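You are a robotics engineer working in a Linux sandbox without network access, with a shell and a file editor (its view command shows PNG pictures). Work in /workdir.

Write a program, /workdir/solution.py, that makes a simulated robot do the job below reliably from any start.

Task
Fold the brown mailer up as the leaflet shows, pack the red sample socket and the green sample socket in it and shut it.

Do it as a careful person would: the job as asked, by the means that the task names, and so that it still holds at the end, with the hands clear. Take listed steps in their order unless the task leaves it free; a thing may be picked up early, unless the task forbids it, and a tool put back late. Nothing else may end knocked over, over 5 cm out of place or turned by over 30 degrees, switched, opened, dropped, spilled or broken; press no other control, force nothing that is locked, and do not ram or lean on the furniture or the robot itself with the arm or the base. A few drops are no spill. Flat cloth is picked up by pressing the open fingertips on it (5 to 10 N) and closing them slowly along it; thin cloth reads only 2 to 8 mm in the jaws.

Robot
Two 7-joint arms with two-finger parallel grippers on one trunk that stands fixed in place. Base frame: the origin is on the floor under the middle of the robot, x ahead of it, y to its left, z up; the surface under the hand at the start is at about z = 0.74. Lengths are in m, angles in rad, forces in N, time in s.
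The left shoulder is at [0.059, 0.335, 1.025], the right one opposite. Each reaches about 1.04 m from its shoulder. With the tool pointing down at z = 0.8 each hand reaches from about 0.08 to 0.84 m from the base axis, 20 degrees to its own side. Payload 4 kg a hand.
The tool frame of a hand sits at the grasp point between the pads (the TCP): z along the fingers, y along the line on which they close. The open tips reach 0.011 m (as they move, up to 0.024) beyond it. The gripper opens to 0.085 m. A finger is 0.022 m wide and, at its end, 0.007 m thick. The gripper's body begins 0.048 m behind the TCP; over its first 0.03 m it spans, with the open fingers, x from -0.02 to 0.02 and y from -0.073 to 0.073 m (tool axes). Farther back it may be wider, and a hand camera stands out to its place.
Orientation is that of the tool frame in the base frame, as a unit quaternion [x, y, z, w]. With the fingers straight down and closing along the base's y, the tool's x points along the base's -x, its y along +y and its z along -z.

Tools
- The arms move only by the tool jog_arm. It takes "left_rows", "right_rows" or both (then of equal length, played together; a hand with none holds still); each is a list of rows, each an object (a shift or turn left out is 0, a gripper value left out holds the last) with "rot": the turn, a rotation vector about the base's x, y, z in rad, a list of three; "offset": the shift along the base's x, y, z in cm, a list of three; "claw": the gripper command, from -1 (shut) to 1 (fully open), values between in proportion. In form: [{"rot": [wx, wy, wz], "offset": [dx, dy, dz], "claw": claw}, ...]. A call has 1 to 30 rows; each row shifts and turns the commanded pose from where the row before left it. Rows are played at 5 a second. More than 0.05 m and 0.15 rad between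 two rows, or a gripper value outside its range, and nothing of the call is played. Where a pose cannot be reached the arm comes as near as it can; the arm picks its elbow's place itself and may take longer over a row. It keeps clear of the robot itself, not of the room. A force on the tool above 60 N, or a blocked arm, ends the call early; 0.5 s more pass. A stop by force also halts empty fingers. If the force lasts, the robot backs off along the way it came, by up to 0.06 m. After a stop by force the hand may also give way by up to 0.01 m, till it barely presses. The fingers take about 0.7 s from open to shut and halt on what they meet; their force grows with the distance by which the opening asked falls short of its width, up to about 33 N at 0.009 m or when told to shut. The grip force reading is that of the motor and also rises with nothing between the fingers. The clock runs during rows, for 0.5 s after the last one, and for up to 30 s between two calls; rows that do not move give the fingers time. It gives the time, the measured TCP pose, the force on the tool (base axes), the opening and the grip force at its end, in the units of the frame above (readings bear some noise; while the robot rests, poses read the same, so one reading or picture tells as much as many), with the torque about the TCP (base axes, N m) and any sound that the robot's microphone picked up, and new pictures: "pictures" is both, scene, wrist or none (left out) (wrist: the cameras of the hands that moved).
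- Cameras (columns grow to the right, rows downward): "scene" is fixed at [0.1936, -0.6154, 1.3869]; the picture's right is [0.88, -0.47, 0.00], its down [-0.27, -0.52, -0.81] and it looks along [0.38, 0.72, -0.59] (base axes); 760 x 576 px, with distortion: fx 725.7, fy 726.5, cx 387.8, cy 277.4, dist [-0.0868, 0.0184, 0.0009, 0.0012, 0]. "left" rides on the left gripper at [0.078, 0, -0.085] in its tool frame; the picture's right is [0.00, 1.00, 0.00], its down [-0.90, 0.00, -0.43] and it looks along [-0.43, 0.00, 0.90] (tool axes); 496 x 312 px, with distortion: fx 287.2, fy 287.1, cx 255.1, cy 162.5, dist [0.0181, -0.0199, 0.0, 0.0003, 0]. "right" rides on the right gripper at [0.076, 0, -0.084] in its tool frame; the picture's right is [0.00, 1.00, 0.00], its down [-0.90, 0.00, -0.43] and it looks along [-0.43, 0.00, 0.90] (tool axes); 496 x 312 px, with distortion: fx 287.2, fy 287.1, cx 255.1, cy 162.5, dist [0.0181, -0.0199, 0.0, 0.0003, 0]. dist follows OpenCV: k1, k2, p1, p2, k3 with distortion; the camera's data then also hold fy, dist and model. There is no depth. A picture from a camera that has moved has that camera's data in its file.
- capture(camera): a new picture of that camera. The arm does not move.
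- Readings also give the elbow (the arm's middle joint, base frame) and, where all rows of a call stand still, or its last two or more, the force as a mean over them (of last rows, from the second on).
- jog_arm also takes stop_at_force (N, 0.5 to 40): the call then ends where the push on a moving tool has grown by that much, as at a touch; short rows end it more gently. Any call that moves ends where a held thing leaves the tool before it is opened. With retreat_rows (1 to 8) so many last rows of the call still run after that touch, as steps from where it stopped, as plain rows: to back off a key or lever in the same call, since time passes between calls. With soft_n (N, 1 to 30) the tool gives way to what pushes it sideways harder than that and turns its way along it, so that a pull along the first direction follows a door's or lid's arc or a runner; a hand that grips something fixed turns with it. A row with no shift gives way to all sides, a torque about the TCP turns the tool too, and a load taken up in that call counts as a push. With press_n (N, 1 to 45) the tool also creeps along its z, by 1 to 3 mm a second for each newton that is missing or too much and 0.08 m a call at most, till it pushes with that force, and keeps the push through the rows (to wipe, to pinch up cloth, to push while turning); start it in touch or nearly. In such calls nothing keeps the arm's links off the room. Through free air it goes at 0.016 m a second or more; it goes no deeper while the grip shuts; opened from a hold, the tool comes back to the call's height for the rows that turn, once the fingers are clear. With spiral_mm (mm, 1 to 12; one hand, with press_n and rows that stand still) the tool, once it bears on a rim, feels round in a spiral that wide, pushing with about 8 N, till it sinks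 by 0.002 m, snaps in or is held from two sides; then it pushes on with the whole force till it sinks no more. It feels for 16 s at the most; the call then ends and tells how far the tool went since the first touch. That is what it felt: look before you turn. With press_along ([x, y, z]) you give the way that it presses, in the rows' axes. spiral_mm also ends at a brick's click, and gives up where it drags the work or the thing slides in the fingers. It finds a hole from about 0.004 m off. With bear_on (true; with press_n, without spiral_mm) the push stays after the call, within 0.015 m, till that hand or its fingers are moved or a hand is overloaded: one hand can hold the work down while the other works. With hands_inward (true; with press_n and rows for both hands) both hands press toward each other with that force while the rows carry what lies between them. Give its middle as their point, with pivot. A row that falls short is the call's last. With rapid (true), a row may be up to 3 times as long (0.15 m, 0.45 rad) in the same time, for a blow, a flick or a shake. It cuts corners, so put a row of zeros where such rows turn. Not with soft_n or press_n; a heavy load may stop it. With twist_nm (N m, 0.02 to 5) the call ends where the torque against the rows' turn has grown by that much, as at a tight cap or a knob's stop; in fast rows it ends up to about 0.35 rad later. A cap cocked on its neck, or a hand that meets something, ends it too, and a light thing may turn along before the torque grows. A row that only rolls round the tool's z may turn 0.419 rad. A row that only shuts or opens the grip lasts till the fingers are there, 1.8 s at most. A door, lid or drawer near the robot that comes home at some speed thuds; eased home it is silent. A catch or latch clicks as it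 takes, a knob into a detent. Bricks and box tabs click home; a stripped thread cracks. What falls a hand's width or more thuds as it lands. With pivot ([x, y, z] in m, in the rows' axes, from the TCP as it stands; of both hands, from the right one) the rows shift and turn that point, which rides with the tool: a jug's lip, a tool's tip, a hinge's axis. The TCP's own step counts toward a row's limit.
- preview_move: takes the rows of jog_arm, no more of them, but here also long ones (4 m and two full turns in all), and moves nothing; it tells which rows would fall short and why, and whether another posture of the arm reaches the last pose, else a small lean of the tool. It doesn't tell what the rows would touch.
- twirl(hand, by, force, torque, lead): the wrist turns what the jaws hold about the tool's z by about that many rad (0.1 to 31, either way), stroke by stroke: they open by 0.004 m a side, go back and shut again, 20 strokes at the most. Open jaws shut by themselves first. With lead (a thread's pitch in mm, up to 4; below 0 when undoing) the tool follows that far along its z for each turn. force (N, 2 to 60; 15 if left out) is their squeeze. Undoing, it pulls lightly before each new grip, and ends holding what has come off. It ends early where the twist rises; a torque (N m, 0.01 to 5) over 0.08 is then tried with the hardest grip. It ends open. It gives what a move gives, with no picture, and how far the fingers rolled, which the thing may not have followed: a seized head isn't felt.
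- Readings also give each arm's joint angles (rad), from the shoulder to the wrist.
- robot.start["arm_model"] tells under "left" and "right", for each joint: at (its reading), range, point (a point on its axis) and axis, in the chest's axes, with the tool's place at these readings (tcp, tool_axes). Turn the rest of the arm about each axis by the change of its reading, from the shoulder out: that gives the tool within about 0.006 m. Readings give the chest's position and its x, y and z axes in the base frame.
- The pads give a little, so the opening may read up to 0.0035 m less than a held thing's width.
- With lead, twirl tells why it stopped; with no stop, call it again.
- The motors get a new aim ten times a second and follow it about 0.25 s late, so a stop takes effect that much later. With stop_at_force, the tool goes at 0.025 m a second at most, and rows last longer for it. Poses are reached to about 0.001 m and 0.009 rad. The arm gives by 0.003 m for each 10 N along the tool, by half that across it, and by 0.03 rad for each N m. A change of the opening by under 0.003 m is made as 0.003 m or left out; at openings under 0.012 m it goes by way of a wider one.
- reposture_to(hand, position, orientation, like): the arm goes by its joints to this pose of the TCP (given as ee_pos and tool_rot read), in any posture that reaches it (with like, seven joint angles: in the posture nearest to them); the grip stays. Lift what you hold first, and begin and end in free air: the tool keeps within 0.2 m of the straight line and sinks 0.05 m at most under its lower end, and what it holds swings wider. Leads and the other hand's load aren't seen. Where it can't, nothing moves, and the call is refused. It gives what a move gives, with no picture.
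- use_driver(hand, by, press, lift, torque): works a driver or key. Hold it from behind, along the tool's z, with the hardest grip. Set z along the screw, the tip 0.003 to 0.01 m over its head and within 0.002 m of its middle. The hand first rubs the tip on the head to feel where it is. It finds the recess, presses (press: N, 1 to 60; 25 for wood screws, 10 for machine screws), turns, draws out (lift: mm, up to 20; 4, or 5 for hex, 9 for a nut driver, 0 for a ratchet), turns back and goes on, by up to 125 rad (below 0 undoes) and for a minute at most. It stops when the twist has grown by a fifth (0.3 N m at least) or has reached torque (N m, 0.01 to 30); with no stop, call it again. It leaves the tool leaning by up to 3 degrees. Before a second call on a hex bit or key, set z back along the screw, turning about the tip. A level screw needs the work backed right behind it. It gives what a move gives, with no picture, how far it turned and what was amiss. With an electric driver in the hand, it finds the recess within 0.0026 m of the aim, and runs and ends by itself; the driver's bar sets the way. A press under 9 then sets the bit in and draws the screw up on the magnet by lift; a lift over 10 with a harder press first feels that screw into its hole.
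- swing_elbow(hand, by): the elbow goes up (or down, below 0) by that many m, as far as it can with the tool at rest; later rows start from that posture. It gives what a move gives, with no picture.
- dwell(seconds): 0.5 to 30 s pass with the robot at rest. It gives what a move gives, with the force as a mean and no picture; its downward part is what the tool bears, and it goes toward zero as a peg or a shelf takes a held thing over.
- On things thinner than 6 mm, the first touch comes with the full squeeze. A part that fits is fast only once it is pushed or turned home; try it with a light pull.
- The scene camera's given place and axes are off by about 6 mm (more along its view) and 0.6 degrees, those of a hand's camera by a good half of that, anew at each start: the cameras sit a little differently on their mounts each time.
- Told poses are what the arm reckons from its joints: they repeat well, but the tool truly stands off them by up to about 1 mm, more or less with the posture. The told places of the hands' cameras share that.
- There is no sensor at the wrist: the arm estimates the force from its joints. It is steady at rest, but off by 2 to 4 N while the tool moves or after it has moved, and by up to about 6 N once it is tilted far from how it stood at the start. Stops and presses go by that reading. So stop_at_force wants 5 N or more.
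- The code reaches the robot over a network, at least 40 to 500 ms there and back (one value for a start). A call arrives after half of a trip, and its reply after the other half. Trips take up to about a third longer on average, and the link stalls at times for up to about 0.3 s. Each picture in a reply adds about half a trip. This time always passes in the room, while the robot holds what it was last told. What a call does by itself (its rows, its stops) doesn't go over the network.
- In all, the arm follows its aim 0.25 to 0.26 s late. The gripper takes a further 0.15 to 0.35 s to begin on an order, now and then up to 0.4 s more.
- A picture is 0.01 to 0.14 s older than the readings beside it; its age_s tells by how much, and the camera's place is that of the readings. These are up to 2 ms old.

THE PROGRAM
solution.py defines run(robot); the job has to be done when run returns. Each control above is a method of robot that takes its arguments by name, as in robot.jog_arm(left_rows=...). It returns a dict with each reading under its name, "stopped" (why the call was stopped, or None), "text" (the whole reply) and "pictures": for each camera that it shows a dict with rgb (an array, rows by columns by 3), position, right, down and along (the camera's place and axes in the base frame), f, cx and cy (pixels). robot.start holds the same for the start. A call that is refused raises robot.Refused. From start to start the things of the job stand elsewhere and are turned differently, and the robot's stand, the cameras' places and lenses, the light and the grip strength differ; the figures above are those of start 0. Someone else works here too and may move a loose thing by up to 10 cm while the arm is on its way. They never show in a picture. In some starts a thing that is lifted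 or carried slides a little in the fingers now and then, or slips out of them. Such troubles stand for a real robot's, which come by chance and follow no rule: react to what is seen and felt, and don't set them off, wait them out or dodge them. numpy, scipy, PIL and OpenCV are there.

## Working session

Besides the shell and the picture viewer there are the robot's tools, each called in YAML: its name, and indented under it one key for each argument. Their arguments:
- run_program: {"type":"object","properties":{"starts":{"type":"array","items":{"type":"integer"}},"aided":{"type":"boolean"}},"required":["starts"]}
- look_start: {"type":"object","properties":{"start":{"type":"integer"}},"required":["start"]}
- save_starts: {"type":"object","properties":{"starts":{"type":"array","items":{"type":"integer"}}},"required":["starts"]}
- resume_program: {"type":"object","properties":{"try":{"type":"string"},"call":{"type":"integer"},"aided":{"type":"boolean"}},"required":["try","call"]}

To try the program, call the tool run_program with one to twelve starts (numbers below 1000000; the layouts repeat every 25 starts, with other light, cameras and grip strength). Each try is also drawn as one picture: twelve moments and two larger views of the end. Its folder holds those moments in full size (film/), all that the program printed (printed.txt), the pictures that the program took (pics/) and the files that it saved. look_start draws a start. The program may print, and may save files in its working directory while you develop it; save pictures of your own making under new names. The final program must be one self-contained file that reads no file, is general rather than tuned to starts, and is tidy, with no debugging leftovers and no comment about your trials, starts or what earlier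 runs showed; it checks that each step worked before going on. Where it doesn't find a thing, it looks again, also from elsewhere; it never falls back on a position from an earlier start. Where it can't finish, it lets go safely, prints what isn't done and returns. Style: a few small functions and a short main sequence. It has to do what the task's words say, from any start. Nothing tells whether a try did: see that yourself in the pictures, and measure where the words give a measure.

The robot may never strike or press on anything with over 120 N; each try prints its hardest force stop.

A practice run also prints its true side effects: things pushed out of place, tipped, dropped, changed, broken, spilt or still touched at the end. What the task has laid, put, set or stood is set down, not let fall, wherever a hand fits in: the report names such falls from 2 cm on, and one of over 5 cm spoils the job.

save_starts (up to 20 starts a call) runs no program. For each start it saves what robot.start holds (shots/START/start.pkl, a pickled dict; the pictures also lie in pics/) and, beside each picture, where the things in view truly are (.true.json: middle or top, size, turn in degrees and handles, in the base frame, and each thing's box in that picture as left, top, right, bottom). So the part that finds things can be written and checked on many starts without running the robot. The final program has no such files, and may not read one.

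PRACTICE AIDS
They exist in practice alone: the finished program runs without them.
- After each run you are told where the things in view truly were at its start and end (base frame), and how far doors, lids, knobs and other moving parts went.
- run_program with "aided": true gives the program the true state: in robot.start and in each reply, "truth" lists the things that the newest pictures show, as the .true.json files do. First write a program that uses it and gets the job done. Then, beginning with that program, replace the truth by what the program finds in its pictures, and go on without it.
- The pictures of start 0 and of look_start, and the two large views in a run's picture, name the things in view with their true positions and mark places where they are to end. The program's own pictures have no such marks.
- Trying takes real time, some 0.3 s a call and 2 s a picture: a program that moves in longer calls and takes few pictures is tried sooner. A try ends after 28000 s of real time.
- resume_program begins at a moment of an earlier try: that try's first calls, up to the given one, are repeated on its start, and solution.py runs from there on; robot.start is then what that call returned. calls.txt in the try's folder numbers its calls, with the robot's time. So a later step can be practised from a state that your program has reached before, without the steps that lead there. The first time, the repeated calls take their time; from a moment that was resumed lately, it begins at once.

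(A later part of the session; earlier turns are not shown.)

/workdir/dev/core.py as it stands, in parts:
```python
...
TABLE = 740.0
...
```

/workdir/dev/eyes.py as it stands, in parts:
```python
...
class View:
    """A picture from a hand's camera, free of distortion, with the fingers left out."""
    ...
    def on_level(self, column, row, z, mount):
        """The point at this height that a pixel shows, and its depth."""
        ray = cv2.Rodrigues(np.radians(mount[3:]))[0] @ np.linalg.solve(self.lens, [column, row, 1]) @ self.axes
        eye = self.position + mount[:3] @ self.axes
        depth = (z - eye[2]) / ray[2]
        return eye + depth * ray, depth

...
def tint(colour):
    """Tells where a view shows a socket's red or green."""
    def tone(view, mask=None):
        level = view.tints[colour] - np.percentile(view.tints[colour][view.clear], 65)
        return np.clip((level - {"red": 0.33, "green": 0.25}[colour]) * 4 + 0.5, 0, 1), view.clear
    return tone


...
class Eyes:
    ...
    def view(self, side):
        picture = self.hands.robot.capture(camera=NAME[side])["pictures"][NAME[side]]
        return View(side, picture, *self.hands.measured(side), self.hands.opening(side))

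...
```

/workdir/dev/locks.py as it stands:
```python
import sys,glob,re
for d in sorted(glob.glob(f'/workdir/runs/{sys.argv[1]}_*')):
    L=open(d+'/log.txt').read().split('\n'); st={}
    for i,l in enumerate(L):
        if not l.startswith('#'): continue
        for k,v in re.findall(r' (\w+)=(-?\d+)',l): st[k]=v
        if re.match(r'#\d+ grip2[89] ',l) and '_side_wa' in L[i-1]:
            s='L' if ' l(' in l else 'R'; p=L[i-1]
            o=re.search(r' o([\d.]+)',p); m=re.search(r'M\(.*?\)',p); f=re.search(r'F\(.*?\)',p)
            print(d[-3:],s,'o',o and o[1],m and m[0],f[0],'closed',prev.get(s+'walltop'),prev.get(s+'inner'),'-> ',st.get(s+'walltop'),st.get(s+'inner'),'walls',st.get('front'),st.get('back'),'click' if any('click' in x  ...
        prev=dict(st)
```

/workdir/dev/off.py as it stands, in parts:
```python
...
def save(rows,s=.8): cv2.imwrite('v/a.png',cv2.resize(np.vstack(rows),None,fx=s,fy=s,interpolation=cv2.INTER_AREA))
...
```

```bash
cd /workdir; cat dev/eyes.py; ls runs/061_start220/pics | tr '\n' ' '
```

```text
# ---------------------------------------------------------------- seeing


def prism(outline, low, high):
    """Points all along the two rims of an upright prism."""
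    corners = np.array(outline, float)
    rim = np.vstack([np.linspace(a, b, int(np.linalg.norm(b - a) / 6) + 1, endpoint=False)
                     for a, b in zip(corners, np.roll(corners, -1, axis=0))])
    return np.vstack([np.c_[rim, np.full(len(rim), z)] for z in (low, high)])


def rectangle(x0, x1, y0, y1):
    return [(x0, y0), (x1, y0), (x1, y1), (x0, y1)]


def mailer_panels():
    """For each panel of the flat mailer: its parent, a point on its crease, the crease's axis and its outline."""
    tuck = [(228, 77.5), (270, 77.5), (284, 71.6), (290, 57.5)]
    ear = [(57.5, 90), (120.5, 90), (119, 114), (105, 139.5), (57.5, 139.5)]
    wing = [(126, 82), (127, 91), (137, 114), (152, 132), (170, 142), (200, 142), (221, 82)]
    panels = {"front": ("floor", (-54, 0), Y, rectangle(-123, -54, -90, 90)),
              "back": ("floor", (54, 0), -Y, rectangle(54, 123, -90, 90)),
              "lid": ("back", (123, 0), -Y, rectangle(123, 228, -82, 82)),
              "flap": ("lid", (228, 0), -Y, tuck + [(x, -y) for x, y in tuck[::-1]])}
    for side in NAME:
        for name, parent, crease, outline in (
                ("front ear", "front", 90, [(-x, y) for x, y in ear]), ("back ear", "back", 90, ear),
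                ("wing", "lid", 82, wing), ("outer", "floor", 93.3, rectangle(-55, 55, 93.3, 162.3)),
                ("top", ("outer", side), 162.3, rectangle(-51, 51, 162.3, 169.1)),
                ("inner", ("top", side), 169.1, rectangle(-49, 49, 169.1, 237.3))):
            panels[name, side] = (parent, (0, side * crease), side * X, [(x, side * y) for x, y in outline])
    return panels


class Mailer:
    """The mailer's shape. Its values are x, y and yaw, then the angle of each crease."""

    panels = mailer_panels()
    points = {name: prism(panel[3], 0, 3) for name, panel in panels.items()}
    floor = prism(rectangle(-54, 54, -93.3, 93.3), 0, 3)
    index = {name: 3 + i for i, name in enumerate(panels)}

    def solids(self, values):
        frames = {"floor": (spin(values[2]).as_matrix(), np.array([*values[:2], TABLE]))}
        solids = [self.floor @ frames["floor"][0].T + frames["floor"][1]]
        for (name, (parent, crease, axis, _)), angle in zip(self.panels.items(), values[3:]):
            turn, shift = frames[parent]
            folded = turn @ cv2.Rodrigues(axis * np.radians(angle))[0]
            frames[name] = folded, shift + (turn - folded) @ [*crease, 1.5]
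            solids.append(self.points[name] @ folded.T + frames[name][1])
        return solids


class Socket:
    """The coloured parts of a socket: flange, lid and hinge. Its values are x, y and yaw."""

    parts = [prism([(x * a, y * b) for x, y, pair in ((1, 1, 1), (-1, 1, -1), (-1, -1, 1), (1, -1, -1))
                    for a, b in ((24, 21), (21, 24))[::pair]], 39.5, 45),
             prism([(1.5 + 21 * cos(a), 21 * sin(a)) for a in range(0, 360, 20)], 45, 53.5),
             prism(rectangle(15, 26.5, -10.5, 10.5), 45, 53)]

    def solids(self, values):
        return [spin(values[2]).apply(part) + [*values[:2], TABLE] for part in self.parts]


class View:
    """A picture from a hand's camera, free of distortion, with the fingers left out."""

    def __init__(self, side, picture, tcp, tool, gap):
        self.side = side
        self.position = np.array(picture["position"]) * 1000
        self.axes = np.array([picture["right"], picture["down"], picture["along"]])
        self.lens = np.array([[picture["f"], 0, picture["cx"]], [0, picture["fy"], picture["cy"]], [0, 0, 1]])
        rgb = cv2.undistort(np.ascontiguousarray(picture["rgb"]), self.lens, np.array(picture["dist"], float))
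        red, green, blue = np.log(cv2.GaussianBlur(rgb.astype(np.float32), (0, 0), 0.7) + 2).transpose(2, 0, 1)
        self.warmth = red - blue
        self.tints = {"red": red - green - 0.8 * np.abs(green - blue), "green": np.minimum(green - red, green - blue + 0.3)}
        tip = finger_length(gap)
        fingers = [tcp + tool.apply(np.vstack([prism(rectangle(-15, 15, gap / 2 - 5, gap / 2 + 15), tip - 40, tip + 4),
                                               prism(rectangle(-20, 20, gap / 2 - 5, 70), -50, -45)]) * [1, way, 1])
                   for way in (1, -1)]
        self.clear = np.pad(self.draw(fingers, np.zeros(6))[3:-3, 3:-3] == 0, 3)
        hue = cv2.GaussianBlur(red - green - 0.35 * self.warmth, (0, 0), 1.2)
        gaudy = (np.abs(hue - np.median(hue[self.clear])) > 0.1).astype(np.uint8)
        self.plain = self.clear & (cv2.dilate(gaudy, np.ones((3, 3))) == 0)

    def project(self, points, mount):
        """mount is how far the camera sits off its told place (mm) and axes (degrees)."""
        local = ((points - self.position) @ self.axes.T - mount[:3]) @ cv2.Rodrigues(np.radians(mount[3:]))[0]
        return local[:, :2] / np.maximum(local[:, 2:], 10) * self.lens.diagonal()[:2] + self.lens[:2, 2]

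    def on_level(self, column, row, z, mount):
        """The point at this height that a pixel shows, and its depth."""
        ray = cv2.Rodrigues(np.radians(mount[3:]))[0] @ np.linalg.solve(self.lens, [column, row, 1]) @ self.axes
        eye = self.position + mount[:3] @ self.axes
        depth = (z - eye[2]) / ray[2]
        return eye + depth * ray, depth

    def draw(self, solids, mount, scale=1):
        """The silhouette of convex solids."""
        mask = np.zeros([round(size * scale) for size in self.warmth.shape], np.uint8)
        pixels = (((self.project(np.vstack(solids), mount) + 0.5) * scale - 0.5) * 8).astype(np.int32)
        for outline in np.split(pixels, np.cumsum([len(solid) for solid in solids])[:-1]):
            cv2.fillConvexPoly(mask, cv2.convexHull(outline), 1, shift=3)
        return mask


def sample(image, points):
    points = points.astype(np.float32).reshape(len(points), -1, 2)
    return cv2.remap(image.astype(np.float32), points[..., 0], points[..., 1], cv2.INTER_LINEAR)


class Fit:
    """Matches a shape's silhouette to where some views show its colour.

    colour(view, mask) gives an image from 0 (not that colour) to 1 and the pixels that count."""

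    def __init__(self, shape, views, colour, mounts):
        self.shape, self.views, self.colour, self.mounts = shape, views, colour, mounts

    def masks(self, values, scale=1):
        solids = self.shape.solids(values)
        return [view.draw(solids, self.mounts[view.side], scale) for view in self.views]

    def best(self, candidates, near=None, scale=0.25):
        """The candidate whose silhouettes correlate best with the colour; near stays unless one is clearly better."""
        targets = []
        for view, mask in zip(self.views, self.masks(near) if near is not None else [None] * len(self.views)):
            tone, valid = (cv2.resize(np.float32(image), None, fx=scale, fy=scale, interpolation=cv2.INTER_AREA)
                           for image in self.colour(view, mask))
            targets.append((valid > 0.5, tone[valid > 0.5] - tone[valid > 0.5].mean()))

        def score(values):
            shown = [(mask[valid], tone) for mask, (valid, tone) in zip(self.masks(values, scale), targets)]
            spread = sum(mask.sum() * (1 - mask.mean()) for mask, _ in shown)
            return sum(tone @ mask for mask, tone in shown) / np.sqrt(spread + 1)

        best = max(candidates, key=score)
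        return near if near is not None and score(best) < 1.002 * score(near) else best

    def edges(self, view, solids, reach):
        """The points that lie on the silhouette, their normals, and by how many pixels the colour reaches beyond them."""
        mount = self.mounts[view.side]
        mask = cv2.morphologyEx(view.draw(solids, mount, 2), cv2.MORPH_CLOSE, np.ones((5, 5)))
        mask = cv2.resize(np.float32(mask), view.warmth.shape[::-1], interpolation=cv2.INTER_AREA)
        tone, valid = self.colour(view, mask > 0.5)
        soft = cv2.GaussianBlur(mask, (0, 0), 1.5)
        pixels = view.project(np.vstack(solids), mount)
        normals = -np.hstack([sample(slope, pixels) for slope in np.gradient(soft)[::-1]])
        steep = np.linalg.norm(normals, axis=1)
        chosen = np.flatnonzero((steep > 0.15) & (sample(soft, pixels)[:, 0] < 0.72) & (sample(valid, pixels)[:, 0] > 0.9))
        normals = normals[chosen] / steep[chosen, None]
        across = pixels[chosen, None] + np.arange(-reach, reach + 1)[:, None] * normals[:, None]
        return chosen, normals, sample((tone - mask) * valid, across).sum(axis=1) if len(chosen) else np.zeros(0)

    def refine(self, values, spread, calibrate=False, reaches=(20, 20, 14, 14, 9, 9, 6, 6, 4, 4, 4)):
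        """Gauss-Newton on the edges. spread tells how far each value may be off; calibrate also fits the cameras' mounts."""
        free = np.flatnonzero(spread)
        spread = np.r_[spread[free], 0.5, np.tile(np.repeat([3.0, 0.4], 3), 2) * (1 if calibrate else 1e-6)]
        values, change = np.array(values, float), np.zeros(len(spread))
        for reach in reaches:
            solids = self.shape.solids(values)
            points = np.vstack(solids)
            nudged = [np.vstack(self.shape.solids(values + 0.01 * unit)) for unit in np.eye(len(values))[free]]
            matrix, vector = np.diag(spread ** -2), -change * spread ** -2
            for view in self.views:
                chosen, normals, offsets = self.edges(view, solids, reach)
                mount = self.mounts[view.side]
                here = view.project(points[chosen], mount)
                moved = [view.project(other[chosen], mount) for other in nudged] + [here + 0.01 * normals]
                moved += [view.project(points[chosen], mount + 0.01 * unit) if side == view.side else here
                          for side in NAME for unit in np.eye(6)]
                slopes = ((np.array(moved) - here) * normals).sum(axis=2) / 0.01
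                offsets = offsets - change[len(free)]
                weights = 1 / (1 + (offsets * 5 / reach) ** 2) / (reach / 3) ** 2
                matrix += slopes * weights @ slopes.T
                vector += slopes @ (weights * offsets)
            step = np.linalg.solve(matrix, vector)
            change += step
            values[free] += step[:len(free)]
            for side, part in zip(NAME, step[-12:].reshape(2, 6)):
                self.mounts[side] = self.mounts[side] + part
        return values

    def misfit(self, values):
        """The share of the silhouette that the colour contradicts, slivers aside."""
        wrong, area = 0, 1
        for view, mask in zip(self.views, self.masks(values)):
            tone, valid = self.colour(view, mask)
            differs = np.where(mask, ~binary_fill_holes(tone > 0.5), tone > 0.5) & valid
            wrong += cv2.morphologyEx(differs & cv2.dilate(mask, np.ones((25, 25))), cv2.MORPH_OPEN, np.ones((4, 4))).sum()
            area += (mask & valid).sum()
        return wrong / area if area > 300 else 1.0


def card(view, mask):
    """Card is warmer in colour than the table. The two levels are read inside and around the silhouette, if there is one."""
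    low, high = np.percentile(view.warmth[view.plain], [20, 95])
    if mask is not None:
        inside = (cv2.erode(np.uint8(mask), np.ones((7, 7))) > 0) & view.plain
        around = (cv2.dilate(np.uint8(mask), np.ones((41, 41))) > cv2.dilate(np.uint8(mask), np.ones((7, 7)))) & view.plain
        if min(inside.sum(), around.sum()) > 300:
            low = np.median(view.warmth[around])
            high = max(np.percentile(view.warmth[inside], 35), low + 0.2)
    return np.clip((view.warmth - (low + high) / 2) / (high - low) * 1.4 + 0.5, 0, 1), view.plain


def varied(values, name, angles):
    """The mailer's values with one crease at each of these angles."""
    return [np.where(np.arange(len(values)) == Mailer.index[name], angle, values) for angle in angles]


def search(fit, values, reach_x, reach_y):
    """The best place on a grid around these values."""
    return fit.best([values + np.r_[x, y, yaw, np.zeros(len(values) - 3)] for yaw in range(-45, 46, 15)
                     for x in np.linspace(-reach_x, reach_x, reach_x // 14) for y in np.linspace(-reach_y, reach_y, reach_y // 14)])


def follow(fit, values, expected):
    """Fits the mailer after a step that should have brought some creases to the expected angles."""
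    values, spread = values.copy(), np.r_[30, 30, 15, np.full(len(values) - 3, 3.0)]
    for name, angle in expected.items():
        values[Mailer.index[name]], spread[Mailer.index[name]] = angle, 12
    best = fit.refine(values, spread)
    for names, afar in ((expected, False), (Mailer.panels, False), (Mailer.panels, True), (Mailer.panels, False)):
        misfit = fit.misfit(best)
        if misfit < (0.002 if names is expected else 0.01):
            break
        trial = search(fit, values, 126, 126) if afar else best
        for name in names:
            trial = fit.best(varied(trial, name, range(0, 91, 10)), trial, 0.5)
        trial = fit.refine(trial, spread * (1 if names is expected else 3))
        if fit.misfit(trial) < misfit - 0.002:
            best = trial
    return best


def tint(colour):
    """Tells where a view shows a socket's red or green."""
    def tone(view, mask=None):
        level = view.tints[colour] - np.percentile(view.tints[colour][view.clear], 65)
        return np.clip((level - {"red": 0.33, "green": 0.25}[colour]) * 4 + 0.5, 0, 1), view.clear
    return tone


def spot(views, mounts, colour):
    """Where the largest full, round patch of this colour and of a socket's size lies, or None."""
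    found = []
    for view in views:
        tone, valid = tint(colour)(view)
        depth = cv2.distanceTransform(np.uint8(binary_fill_holes(tone > 0.5) & valid), cv2.DIST_L2, 5)
        for row, column in np.argwhere((depth == cv2.dilate(depth, np.ones((31, 31)))) & (depth > 6)):
            point, distance = view.on_level(column, row, TABLE + 48, mounts[view.side])
            radius = depth[row, column] * distance / view.lens[0, 0]
            disc = cv2.circle(np.zeros(tone.shape, np.uint8), (int(column), int(row)), int(depth[row, column]), 1, -1)
            if 15 < radius < 32 and distance < 700 and tone[disc > 0].mean() > 0.85:
                found.append((radius, *point))
    return np.array(max(found)[1:]) if found else None


class Eyes:
    """Keeps track of the mailer and finds the sockets, with the hands' cameras."""

    def __init__(self, hands):
        self.hands = hands
        self.mounts = {}
        self.views = []
        self.angles = dict.fromkeys(Mailer.panels, 0.0)

    def view(self, side):
        picture = self.hands.robot.capture(camera=NAME[side])["pictures"][NAME[side]]
        return View(side, picture, *self.hands.measured(side), self.hands.opening(side))

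    def look(self, x, y, lean_y, turns):
        """Takes a picture with each hand from high above this place."""
        for _ in range(2):
            tips = {side: self.hands.tip(side) for side in NAME}
            with suppress(Failed):
                self.hands.move({side: [at(y=max(tip[1], 150), z=max(tip[2], 130)), at(x, y, 250, turns[side], 0, lean_y, OPEN), at()]
                                 for side, tip in tips.items()})
                break
            self.hands.back_off()
        return [self.view(side) for side in NAME]

    def survey(self):
        """Looks at the mailer from the front and from the back."""
        turns = {side: (10, -165) if self.hands.tip(side)[3] > -75 else (-165, 10) for side in NAME}
        self.views = [view for i in range(2) for view in self.look(-10, 150, 20, {side: turns[side][i] for side in NAME})]
        return Fit(Mailer(), self.views, card, self.mounts)

    def adopt(self, values):
        self.hands.place = values[:3]
        self.angles = dict(zip(Mailer.panels, values[3:]))

    def find_mailer(self):
        """Finds the flat mailer and uses its outline to tell how the cameras sit on their mounts."""
        flat = np.zeros(len(Mailer.panels))
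        spread = np.r_[50, 50, 20, flat]
        for place in ((410, 50), (450, -100), (450, 200), (560, 50)):
            self.mounts = {side: np.zeros(6) for side in NAME}
            self.adopt(np.r_[place, 0, flat])
            fit = self.survey()
            values = fit.refine(search(fit, np.r_[place, 0, flat], 154, 210), spread)
            if fit.misfit(values) < 0.15:
                self.adopt(values)
                fit.views = fit.views + self.survey().views
                values = fit.refine(fit.refine(values, spread), spread, True, (9, 6, 6, 4, 4, 4, 3, 3))
                if fit.misfit(values) < 0.02:
                    return self.adopt(values)
        raise Failed("the flat mailer is not to be seen")

    def check(self, expected):
        """Finds the mailer anew; tells whether these creases have about the angles expected of them."""
        values = np.r_[self.hands.place, list(self.angles.values())]
        self.adopt(follow(self.survey(), values, expected))
        return all(self.angles[name] > 0.8 * angle for name, angle in expected.items())

    def find_socket(self, colour):
        """Where a socket stands, from the last survey or else from new pictures around the mailer."""
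        point = spot(self.views, self.mounts, colour)
        for x, y, lean_y, turn in ((100, 230, 0, -165), (60, 260, 0, 10), (-60, 300, -10, -165), (180, 150, 20, -165)):
            if point is None:
                self.views = self.views + self.look(x, y, lean_y, dict.fromkeys(NAME, turn))
                self.hands.move(dict.fromkeys(NAME, [at(-10, 150, lean_y=20)]))
                point = spot(self.views, self.mounts, colour)
        if point is None:
            raise Failed(f"the {colour} socket is not to be seen")
        return point

    def sight(self, side, colour):
        """The x, y and yaw of a socket below a hand, or None."""
        fit, spread = Fit(Socket(), [self.view(side)], tint(colour), self.mounts), np.r_[10, 10, 20]
        point = spot(fit.views, self.mounts, colour)
        if point is None:
            return None
        values = fit.best([np.r_[point[:2], yaw] for yaw in range(0, 360, 15)], scale=0.5)
        values = fit.refine(values, spread, reaches=(14, 9, 6, 6))
        return fit.best([fit.refine(values + [0, 0, yaw], spread, reaches=(6, 4, 4)) for yaw in range(0, 360, 90)], scale=1)

    def still_there(self, side, colour, socket):
        return Fit(Socket(), [self.view(side)], tint(colour), self.mounts).misfit(socket) < 0.25
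000_left.json 000_left.png 000_right.json 000_right.png 000_scene.json 000_scene.png 002_left.json 002_left.png 003_right.json 003_right.png 006_left.json 006_left.png 007_right.json 007_right.png 009_left.json 009_left.png 010_right.json 010_right.png 013_left.json 013_left.png 014_right.json 014_right.png 034_left.json 034_left.png 035_right.json 035_right.png 038_left.json 038_left.png 039_right.json 039_right.png 058_left.json 058_left.png 060_right.json 060_right.png 063_left.json 063_left.png 064_right.json 064_right.png 081_left.json 081_left.png 082_right.json 082_right.png 084_left.json 084_left.png 085_right.json 085_right.png 088_left.json 088_left.png 089_right.json 089_right.png 103_left.json 103_left.png 104_right.json 104_right.png 106_left.json 106_left.png 107_right.json 107_right.png 127_left.json 127_left.png 128_right.json 128_right.png 130_left.json 130_left.png 131_right.json 131_right.png 149_left.json 149_left.png 150_right.json 150_right.png 152_left.json 152_left.png 153_right.json 153_right.png 174_left.json 174_left.png 175_right.json 175_right.png 177_left.json 177_left.png 178_right.json 178_right.png 194_left.json 194_left.png 195_right.json 195_right.png 197_left.json 197_left.png 198_right.json 198_right.png 231_left.json 231_left.png 232_right.json 232_right.png 234_left.json 234_left.png 235_right.json 235_right.png 263_left.json 263_left.png 264_right.json 264_right.png 266_left.json 266_left.png 267_right.json 267_right.png 270_left.json 270_left.png 271_right.json 271_right.png 274_left.json 274_left.png 276_left.json 276_left.png 278_left.json 278_left.png 280_left.json 280_left.png 282_left.json 282_left.png 284_left.json 284_left.png 286_left.json 286_left.png 288_left.json 288_left.png 299_left.json 299_left.png 300_right.json 300_right.png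 302_left.json 302_left.png 303_right.json 303_right.png 305_left.json 305_left.png 311_left.json 311_left.png 312_right.json 312_right.png 314_left.json 314_left.png 315_right.json 315_right.png 318_left.json 318_left.png 324_left.json 324_left.png 325_right.json 325_right.png 327_left.json 327_left.png 328_right.json 328_right.png 330_left.json 330_left.png 336_left.json 336_left.png 337_right.json 337_right.png 339_left.json 339_left.png 341_right.json 341_right.png 343_left.json 343_left.png 349_left.json 349_left.png 350_right.json 350_right.png 352_left.json 352_left.png 353_right.json 353_right.png 
```

```bash
cd /workdir; python3 - <<'E'
from PIL import Image
n=['286_left','288_left','299_left','300_right','302_left','303_right','305_left','318_left']
W=Image.new('RGB',(496*3,312*3))
for i,k in enumerate(n):
    W.paste(Image.open(f'runs/061_start220/pics/{k}.png'),(496*(i%3),312*(i//3)))
W.save('v/a.png')
E
ls runs/061_start220 runs/061_start220/film
```

```text
runs/061_start220:
calls.txt
data.pkl
film
film.png
log.txt
pics
printed.txt
solution.py

runs/061_start220/film:
00_0s.png
01_34s.png
02_62s.png
03_99s.png
04_126s.png
05_164s.png
06_220s.png
07_275s.png
08_348s.png
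09_460s.png
10_568s.png
11_693s.png
```

View /workdir/v/a.png

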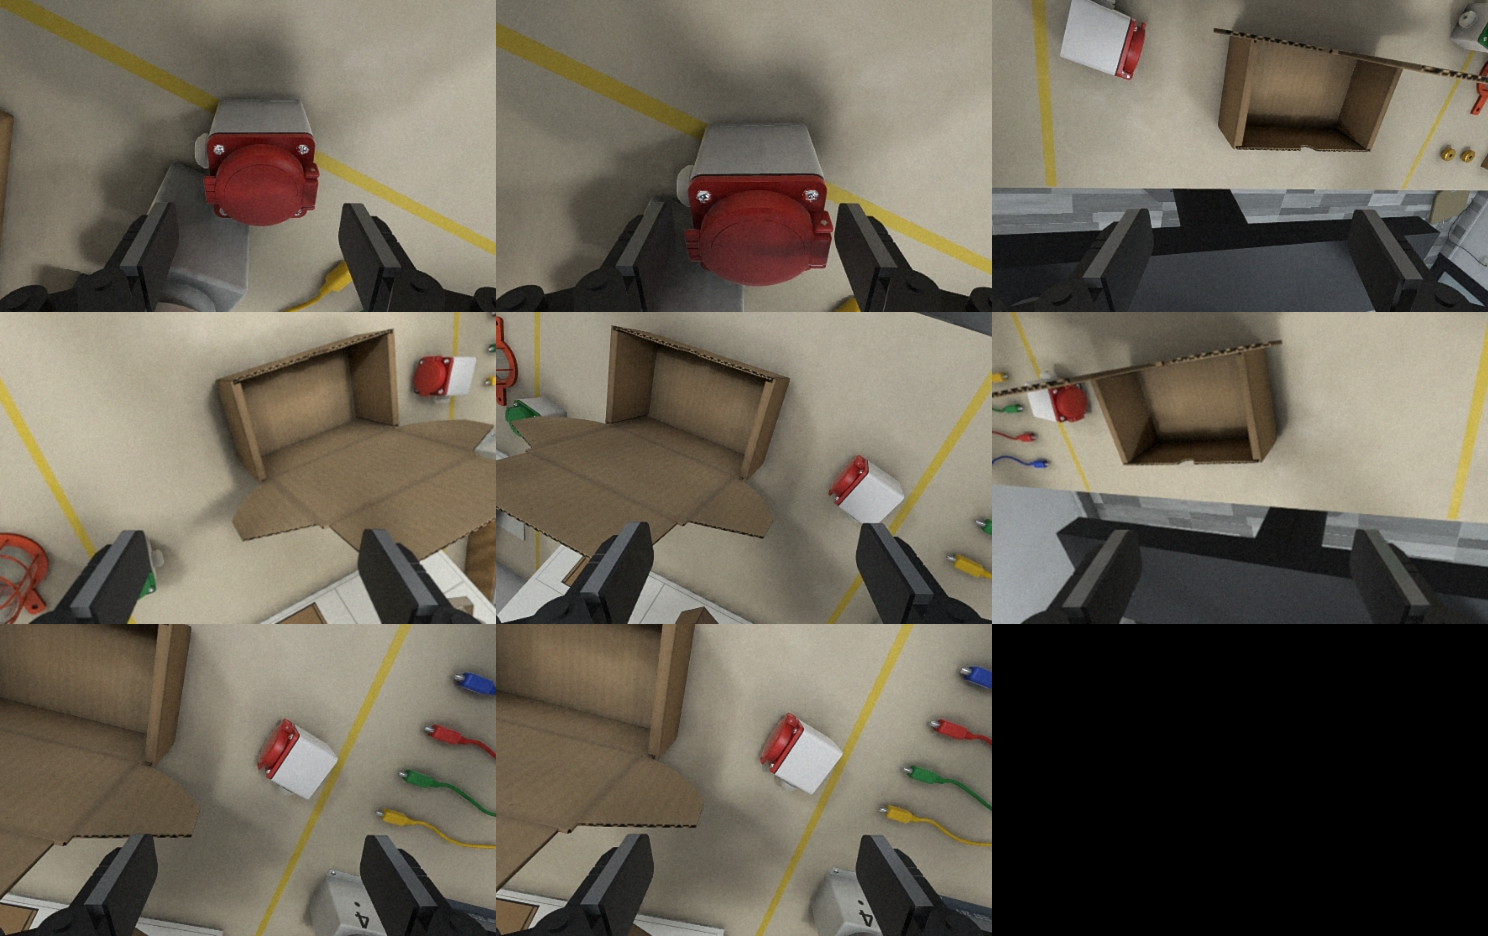

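```bash
cd /workdir; grep -l "pack_socket" runs/*/log.txt | wc -l; grep -c "grip36" runs/*/log.txt | grep -v ":0" | tr '\n' ' ' | sed 's/runs\///g; s/\/log.txt//g'; echo; grep -H "not in the fingers\|left the tool" runs/*/log.txt | cut -c1-200; cat dev/dbg.py; python3 dev/locks.py 061
```

```text
44
038_start101:1 038_start110:2 038_start118:2 038_start119:2 038_start121:2 038_start124:2 038_start127:1 042_start136:3 046_start154:2 046_start157:2 048_start176:2 048_start177:2 048_start180:2 048_start185:2 048_start188:2 048_start194:2 048_start197:2 048_start198:2 056_start200:2 056_start203:3 056_start206:2 056_start208:2 056_start209:2 056_start211:2 056_start212:2 056_start214:2 056_start215:3 056_start216:2 056_start217:2 056_start218:2 061_start201:2 061_start202:2 061_start204:2 061_start205:2 061_start207:2 061_start210:2 061_start213:2 061_start220:1 061_start221:2 061_start222:2 061_start223:2 061_start224:2 
runs/017_start0/log.txt:#20 fold_back_ t=72 r(0,188,24) F(-0,-0,0) M(0,0,4|1,2) stopped in row 4 (right hand): the held thing left the tool; the commanded pose is now the measured one
runs/042_start129/log.txt:STOPPED slide_box R the front wall is not in the fingers
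runs/042_start138/log.txt:STOPPED slide_box L the front wall is not in the fingers
runs/042_start147/log.txt:STOPPED slide_box R the front wall is not in the fingers
runs/043_start148/log.txt:FAILED the front wall is not in the fingers


# ---- development only ----
import pickle
np.set_printoptions(suppress=True, precision=1, linewidth=200)
LOG = open('log.txt', 'w'); KEEP = []; FILM = []; NCALL = [0]; VIEW = [(200, 30)]
def say(*a): print(*a, file=LOG, flush=True)
def truth(h, name):
    for t in h.state.get('truth', []):
        if t['name'] == name: return t
def true_frame(h):
    t = truth(h, 'brown mailer')
    if t: h.origin[:2] = np.array(t['centre'][:2]) * 1000; h.yaw = (t['yaw'] + 180) % 180 - 90
def short(n): return n.replace('left ', 'L').replace('right ', 'R').replace(' wall', '').replace('lid wing','wing').replace('front ear','fe').replace('back ear','be').replace('tuck ','').replace(' ', '')
def show(h, tag, sides=(), snap=False):
    t = f"#{NCALL[0]} {tag} t={h.state['clock']:.0f}"
    for s in sides:
        t += f" {NAME[s][0]}({','.join('%.0f' % v for v in h.tip(s)[:3])}) F({','.join('%.0f' % v for v in h.force(s))})"
        if 'sim' not in globals(): t += ' j%.0f,%.0f,%.0f' % tuple(np.degrees(h.state[NAME[s] + '_joint angles'])[[2, 5, 6]]) + ' e%.0f' % (100 * h.state[NAME[s] + '_elbow'][2])
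        if abs(h.opening(s) - h.gap[s]) > 2: t += f" o{h.opening(s):.1f}"
    for x in sorted(h.state.get('truth', []), key=lambda x: x['name']):
        n = x['name']
        if n == 'brown mailer':
            d = spin(-h.yaw).apply(np.array(x['centre']) * 1000 - h.origin)
            t += f" M({d[0]:.0f},{d[1]:.0f},{d[2]:.0f}|{(x['yaw'] + 180 - h.yaw) % 180 - 90:.0f},{x['tilt']})"
        elif n.startswith('brown mailer') and 'now' in x and abs(x['now'] - LAST.get(n, 0)) > 1.9:
            t += f" {short(n[13:])}={x['now']:.0f}"; LAST[n] = x['now']
    extra = [l for l in h.state['text'].split('\n') if l and not l.startswith(('clock', 'stops so far', 'left_', 'right_', 'chest', 'left joints', 'right joints'))]
    t += ' ' + ' | '.join(extra)[:200]
    if 'sim' in globals():
        t += ' ' + h.robot.contacts()
        if snap: FILM.append(h.robot.draw(*VIEW[0])); cv2.putText(FILM[-1], tag, (4, 16), 0, .5, (0, 0, 255), 1)
    say(t)
LAST = {}
_move, _wait, _note = Hands.move, Hands.wait, Hands.note
def note(h, reply):
    NCALL[0] += 1; _note(h, reply)

def move(h, paths, **k):
    import sys; f = sys._getframe(1)
    try: return _move(h, paths, **k)
    finally: show(h, f'{f.f_code.co_name[5:13]}', paths, True)
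def wait(h, s): _wait(h, s); show(h, 'wait')
Hands.move, Hands.wait, Hands.note = move, wait, note
```

```bash
cd /workdir; for r in runs/061_*; do echo "== $r"; grep "LOOK\|STOPPED\|FAILED\|NOTE" $r/log.txt | awk '{print $1,$3,$4,$5}' | grep -v "^NOTE" | sed 's/([-0-9,]*)//g; s/LOOK //; s/e *$//; s/\[.*//' | tr '\n' '|' | sed 's/  */ /g'; echo; done
```

```text
== runs/061_start201
flat e(-0,0,-0.3)|front R |raise_back R |crease_back R |slide_box R |ears L |ears R |raise R |raise L |lock L |lock R |pack_socket red |pack_socket green |flap R |wing L |wing R |shut_lid R |
== runs/061_start202
flat e(1,-0,0.8)|front R |raise_back R |crease_back R |slide_box R |ears L |ears R |raise R |raise L |lock L |lock R |pack_socket red |pack_socket green |flap R |wing L |wing R |shut_lid R |
== runs/061_start204
flat e(0,2,-0.2)|front R |raise_back L |crease_back L |slide_box R |ears L |ears R |raise R |raise L |lock L |lock R |pack_socket red |pack_socket green |slide_box R |flap R |wing L |wing R |shut_lid R |
== runs/061_start205
flat e(-0,-1,-0.4)|front R |raise_back L |crease_back L |slide_box R |ears L |ears R |raise R |raise L |lock L |lock R |pack_socket red |pack_socket green |flap R |wing L |wing R |shut_lid R |
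== runs/061_start207
flat e(-0,-1,-0.9)|front L |raise_back L |crease_back L |slide_box L |ears L |ears R |raise R |raise L |lock L |lock R |pack_socket red |pack_socket green |flap L |wing L |wing R |shut_lid R |
== runs/061_start210
flat e(1,-0,-0.3)|front L |raise_back R |crease_back R |ears L |ears R |raise R |raise L |lock L |lock R |pack_socket red |pack_socket green |flap L |wing L |wing R |shut_lid R |
== runs/061_start213
flat e(-0,1,-0.0)|front R |raise_back R |crease_back R |slide_box R |ears L |ears R |raise R |raise L |lock L |lock R |pack_socket red |pack_socket green |slide_box L |flap L |wing L |wing R |shut_lid R |
== runs/061_start220
flat e(-1,0,0.1)|front R |raise_back L |crease_back L |slide_box R |ears L |ears R |raise R |raise L |lock L |lock R |pack_socket red |STOPPED red the fingers|pack_socket red |STOPPED red the fingers|pack_socket red |STOPPED red the fingers|pack_socket red |STOPPED red the fingers|pack_socket red |FAILED tries did not|
== runs/061_start221
flat e(0,0,-0.2)|front L |raise_back L |crease_back L |slide_box L |ears L |ears R |raise R |raise L |lock L |lock R |pack_socket red |pack_socket green |flap L |wing L |wing R |shut_lid R |
== runs/061_start222
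flat e(1,-1,-0.9)|front R |raise_back R |crease_back R |slide_box R |ears L |ears R |raise R |raise L |lock L |lock R |pack_socket red |pack_socket green |flap R |wing L |wing R |shut_lid R |
== runs/061_start223
flat e(1,1,0.5)|front L |raise_back L |crease_back L |slide_box L |ears L |ears R |raise R |raise L |lock L |lock R |pack_socket red |pack_socket green |flap L |wing L |wing R |shut_lid R |
== runs/061_start224
flat e(-1,-0,0.1)|front L |raise_back L |crease_back L |slide_box R |ears L |ears R |raise R |raise L |lock L |lock R |pack_socket red |pack_socket green |slide_box R |flap R |wing L |wing R |shut_lid R |
```

```bash
cd /workdir; for r in runs/0{38,46,48,56,61}_*; do grep -q grip36 $r/log.txt || continue; echo -n "${r#runs/} "; awk '/ grip36 /{match($0,/[lr]\([-0-9,]*\)/); a=substr($0,RSTART,RLENGTH); match($0,/ o[0-9.]*/); o=substr($0,RSTART,RLENGTH); on=1; n=0; next} on&&/ grip[0-9]+ /{match($0,/[lr]\([-0-9,]*\)/); split(substr($0,RSTART+2,RLENGTH-3),q,","); split(substr(a,3,length(a)-3),p,","); printf "%s->%s%s n%d | ", p[3], q[3], o, n; on=0} on{n++}' $r/log.txt; echo; done; cat runs/061_start220/log.txt | sed -n '/#251/p'
```

```text
038_start101 27->33 o49.9 n5 | 
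038_start110 26->31 o49.9 n5 | 24->29 o53.2 n5 | 
038_start118 26->32 o49.9 n5 | 26->31 o49.9 n5 | 
038_start119 27->32 o50.0 n5 | 25->28 o50.0 n5 | 
038_start121 27->30 o50.9 n5 | 25->29 o49.9 n5 | 
038_start124 24->29 o50.0 n5 | 27->30 o50.0 n5 | 
038_start127 27->29 o49.9 n5 | 
046_start154 26->31 o50.0 n5 | 26->31 o50.0 n5 | 
046_start157 26->31 o49.9 n5 | 25->31 o49.9 n5 | 
048_start176 26->38 o50.0 n5 | 26->31 o50.0 n5 | 
048_start177 25->32 o50.0 n5 | 25->31 o50.0 n5 | 
048_start180 25->31 o50.0 n5 | 26->31 o50.0 n5 | 
048_start185 26->31 o50.1 n5 | 26->31 o50.4 n5 | 
048_start188 26->31 o49.9 n5 | 25->31 o49.9 n5 | 
048_start194 26->31 o49.9 n5 | 26->31 o49.9 n5 | 
048_start197 26->31 o50.0 n5 | 26->31 o50.0 n5 | 
048_start198 25->31 o50.0 n5 | 25->31 o50.0 n5 | 
056_start200 25->31 o49.9 n5 | 26->31 o49.9 n5 | 
056_start203 34->33 o53.1 n4 | 25->31 o50.0 n5 | 25->32 o50.0 n5 | 
056_start206 26->31 o50.4 n5 | 25->31 o49.9 n5 | 
056_start208 25->31 o49.9 n5 | 25->31 o49.9 n5 | 
056_start209 26->31 o50.0 n5 | 25->32 o50.0 n5 | 
056_start211 26->31 o50.1 n5 | 26->31 o50.1 n5 | 
056_start212 26->32 o50.1 n5 | 26->31 o50.1 n5 | 
056_start214 25->31 o49.9 n5 | 25->31 o49.9 n5 | 
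056_start215 34->36 o53.2 n4 | 25->31 o50.0 n5 | 26->31 o50.0 n5 | 
056_start216 25->32 o50.0 n5 | 25->31 o50.0 n5 | 
056_start217 27->31 o50.0 n5 | 25->31 o50.0 n5 | 
056_start218 26->31 o50.2 n5 | 26->31 o50.2 n5 | 
061_start201 25->30 o50.0 n5 | 26->31 o50.0 n5 | 
061_start202 26->31 o50.0 n5 | 25->31 o50.0 n5 | 
061_start204 25->31 o50.0 n5 | 26->31 o50.0 n5 | 
061_start205 26->31 o50.0 n5 | 26->31 o50.0 n5 | 
061_start207 25->30 o50.0 n5 | 26->31 o50.0 n5 | 
061_start210 26->32 o49.9 n5 | 26->32 o49.9 n5 | 
061_start213 25->31 o50.1 n5 | 26->31 o50.1 n5 | 
061_start220 34->53 o53.6 n5 | 
061_start221 26->31 o50.0 n5 | 25->31 o50.0 n5 | 
061_start222 25->31 o50.4 n5 | 26->31 o50.0 n5 | 
061_start223 25->31 o50.0 n5 | 26->31 o50.4 n5 | 
061_start224 25->31 o49.9 n5 | 25->31 o49.9 n5 | 
```

```bash
cd /workdir; cat > dev/off2.py <<'E'
import pickle, glob, sys
exec(open('dev/core.py').read()); exec(open('dev/eyes.py').read())
np.set_printoptions(suppress=True, precision=1, linewidth=200)
def load(run): return pickle.load(open(f'runs/{run}/data.pkl','rb'))
def views(d): return [View(s[0], s[2], *s[3], s[4]) for s in d['views']]
def cands(view, mounts, colour, least=3):
    tone, valid = tint(colour)(view); out=[]
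    depth = cv2.distanceTransform(np.uint8(binary_fill_holes(tone > 0.5) & valid), cv2.DIST_L2, 5)
    for row, column in np.argwhere((depth == cv2.dilate(depth, np.ones((31, 31)))) & (depth > least)):
        point, distance = view.on_level(column, row, TABLE + 48, mounts[view.side])
        radius = depth[row, column] * distance / view.lens[0, 0]
        disc = cv2.circle(np.zeros(tone.shape, np.uint8), (int(column), int(row)), int(depth[row, column]), 1, -1)
        if 0 < distance < 700 and tone[disc > 0].mean() > 0.85: out.append((radius, *point[:2]))
    return out
E
cat > /tmp/t1.py <<'E'
exec(open('dev/off2.py').read())
D=load('061_start220')
for d in D:
    if 'red' in d['tag'] and d['call']>255:
        t=d['angles'].get('red sample socket'); 
        print(d['tag'], d['call'], t and {k:t[k] for k in t if k in('centre','yaw','tilt','size')})
        for v in views(d): print('   ', v.position.round(), [tuple(np.round(c).astype(int).tolist()) for c in cands(v, d['state'][3], 'red')])
        if d['call']>275: break
for run in sorted(glob.glob('runs/056_*')+glob.glob('runs/061_*')):
    D=load(run[5:]); res={}
    for c in ('red','green'):
        far=[]
        for d in D:
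            t=d['angles'].get(c+' sample socket')
            if t is None or not (d['tag'].startswith(('flat','lock','scan','socket'))): continue
            for v in views(d):
                far+=[x for x in cands(v,d['state'][3],c) if np.hypot(x[1]-t['centre'][0]*1000,x[2]-t['centre'][1]*1000)>60]
        res[c]=[tuple(np.round(x).astype(int).tolist()) for x in sorted(far)[::-1][:3]]
    print(run[5:],res,flush=True)
E
python3 /tmp/t1.py
```

```text
pack_socket red 260 {'centre': [0.459, 0.248, 0.765], 'size': [0.05, 0.064, 0.056], 'yaw': -96.0, 'tilt': 90}
    [ 490.  229. 1077.] [(8, 453, 227), (7, 485, -252), (6, 459, -268), (7, 456, -268)]
    [ 355. -138. 1088.] [(23, 444, 206), (7, 488, -291)]
    [ 341.  190. 1087.] [(6, 463, -265), (6, 469, -256), (6, 471, -254), (7, 518, -269), (10, 430, 230)]
    [ 507. -162. 1076.] [(23, 453, 204), (7, 404, 322)]
socket red 262 {'centre': [0.459, 0.248, 0.765], 'size': [0.05, 0.064, 0.056], 'yaw': -96.0, 'tilt': 90}
    [ 371.  182. 1038.] [(7, 387, 358), (7, 387, 359), (7, 387, 361), (7, 387, 361), (7, 387, 365), (7, 387, 368), (7, 387, 371), (11, 436, 228)]
pack_socket red 272 {'centre': [0.459, 0.248, 0.765], 'size': [0.05, 0.064, 0.056], 'yaw': -96.0, 'tilt': 90}
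    [ 341.  192. 1088.] [(7, 462, -272), (9, 521, -275), (10, 428, 230), (10, 429, 231), (10, 431, 230), (10, 432, 230), (10, 433, 230), (10, 435, 229), (10, 436, 229), (10, 442, 228), (10, 443, 228), (10, 444, 227)]
    [ 506. -163. 1076.] [(23, 453, 202), (6, 404, 327), (6, 404, 325), (6, 404, 322), (6, 404, 320), (6, 403, 331), (6, 403, 328), (6, 403, 326), (6, 403, 324), (6, 403, 321)]
    [ 490.  229. 1076.] [(8, 453, 228), (8, 450, 228), (7, 485, -252), (8, 483, -257), (8, 482, -260), (8, 481, -262)]
    [ 355. -139. 1088.] [(23, 444, 206), (7, 468, -305), (7, 468, -304), (7, 468, -303), (7, 469, -303), (7, 490, -291)]
socket red 274 {'centre': [0.459, 0.248, 0.765], 'size': [0.05, 0.064, 0.056], 'yaw': -96.0, 'tilt': 90}
    [ 380.  181. 1038.] [(7, 388, 359), (7, 388, 359), (7, 389, 361), (7, 388, 362), (11, 431, 229), (7, 388, 365), (7, 389, 367), (7, 388, 368), (7, 388, 371), (10, 449, 225), (11, 452, 224)]
pack_socket red 284 {'centre': [0.459, 0.248, 0.765], 'size': [0.05, 0.064, 0.056], 'yaw': -96.0, 'tilt': 90}
    [ 341.  192. 1088.] [(6, 464, -263), (7, 491, -248), (7, 505, -253), (7, 508, -255), (7, 510, -257), (7, 518, -268), (10, 430, 230)]
    [ 355. -138. 1088.] [(24, 445, 205), (7, 470, -301), (7, 482, -292), (7, 487, -291), (7, 488, -290), (7, 489, -291)]
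    [ 489.  230. 1078.] [(8, 457, 227), (8, 453, 227), (8, 447, 229), (7, 487, -250), (8, 484, -256), (7, 459, -268)]
    [ 506. -163. 1077.] [(23, 453, 204), (23, 453, 202), (7, 403, 324), (7, 403, 321)]
056_start200 {'red': [(11, 463, -298), (9, 545, -333), (9, 546, -333)], 'green': [(8, 397, 378), (8, 398, 381), (8, 397, 376)]}
056_start203 {'red': [(10, 371, -234), (10, 375, -234), (9, 449, -208)], 'green': [(7, 394, 454), (7, 394, 455), (7, 394, 453)]}
056_start206 {'red': [(10, 608, -311), (10, 608, -310), (9, 555, -293)], 'green': [(7, 480, 364), (7, 481, 365), (7, 481, 367)]}
056_start208 {'red': [(8, 611, -368), (8, 509, -368), (8, 508, -368)], 'green': [(7, 495, 334), (7, 495, 331), (7, 494, 333)]}
056_start209 {'red': [(10, 446, -272), (10, 442, -272), (9, 437, -272)], 'green': [(7, 458, 420), (7, 491, 416), (7, 492, 414)]}
056_start211 {'red': [(14, 447, -425), (14, 447, -424), (9, 365, -367)], 'green': [(7, 318, 331), (7, 318, 327), (7, 319, 329)]}
056_start212 {'red': [(8, 572, -265), (8, 571, -265), (8, 565, -275)], 'green': [(8, 495, 379), (8, 496, 379), (8, 496, 380)]}
056_start214 {'red': [(14, 543, -445), (14, 545, -450), (14, 542, -444)], 'green': [(7, 447, 282), (7, 429, 285), (7, 433, 328)]}
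056_start215 {'red': [(14, 526, -437), (14, 525, -435), (14, 526, -438)], 'green': [(7, 455, 317), (7, 455, 321), (7, 455, 322)]}
056_start216 {'red': [(9, 515, -329), (9, 514, -330), (9, 515, -330)], 'green': [(8, 493, 323), (8, 493, 322), (8, 493, 316)]}
056_start217 {'red': [(10, 444, -371), (10, 443, -371), (9, 455, -371)], 'green': [(7, 444, 320), (7, 444, 320), (7, 444, 319)]}
056_start218 {'red': [(13, 473, -264), (13, 471, -263), (13, 469, -264)], 'green': [(7, 348, 467), (7, 349, 465), (7, 358, 421)]}
061_start201 {'red': [(9, 475, -270), (9, 474, -270), (9, 451, -291)], 'green': [(7, 394, 381), (7, 394, 376), (7, 394, 370)]}
061_start202 {'red': [(12, 540, -374), (12, 540, -372), (12, 539, -374)], 'green': [(7, 443, 373), (7, 443, 372), (7, 443, 371)]}
061_start204 {'red': [(11, 412, -249), (11, 411, -249), (11, 410, -248)], 'green': [(7, 346, 429), (7, 346, 425), (7, 346, 424)]}
061_start205 {'red': [(10, 463, -303), (10, 458, -294), (8, 452, -292)], 'green': [(7, 393, 380), (7, 394, 377), (7, 393, 374)]}
061_start207 {'red': [(13, 514, -482), (13, 512, -481), (13, 512, -482)], 'green': [(7, 421, 283), (7, 421, 282), (7, 421, 281)]}
061_start210 {'red': [(9, 469, -380), (9, 467, -380), (9, 527, -376)], 'green': [(8, 448, 268), (8, 448, 272), (7, 428, 240)]}
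061_start213 {'red': [(9, 532, -320), (8, 531, -318), (8, 461, -372)], 'green': [(7, 445, 290), (7, 426, 327), (7, 428, 297)]}
061_start220 {'red': [(10, 444, -319), (9, 518, -273), (9, 521, -274)], 'green': [(7, 443, 377), (7, 443, 374), (7, 427, 364)]}
061_start221 {'red': [(10, 600, -327), (10, 599, -327), (10, 496, -325)], 'green': [(7, 489, 370), (7, 490, 367), (7, 490, 364)]}
061_start222 {'red': [(10, 451, -322), (10, 451, -321), (8, 390, -264)], 'green': [(7, 360, 328), (7, 360, 325), (7, 360, 324)]}
061_start223 {'red': [(12, 564, -413), (12, 564, -414), (12, 564, -415)], 'green': [(7, 495, 313), (7, 473, 294), (7, 490, 319)]}
061_start224 {'red': [(10, 542, -276), (10, 441, -273), (10, 436, -273)], 'green': [(7, 411, 414), (7, 411, 410), (7, 410, 419)]}
```

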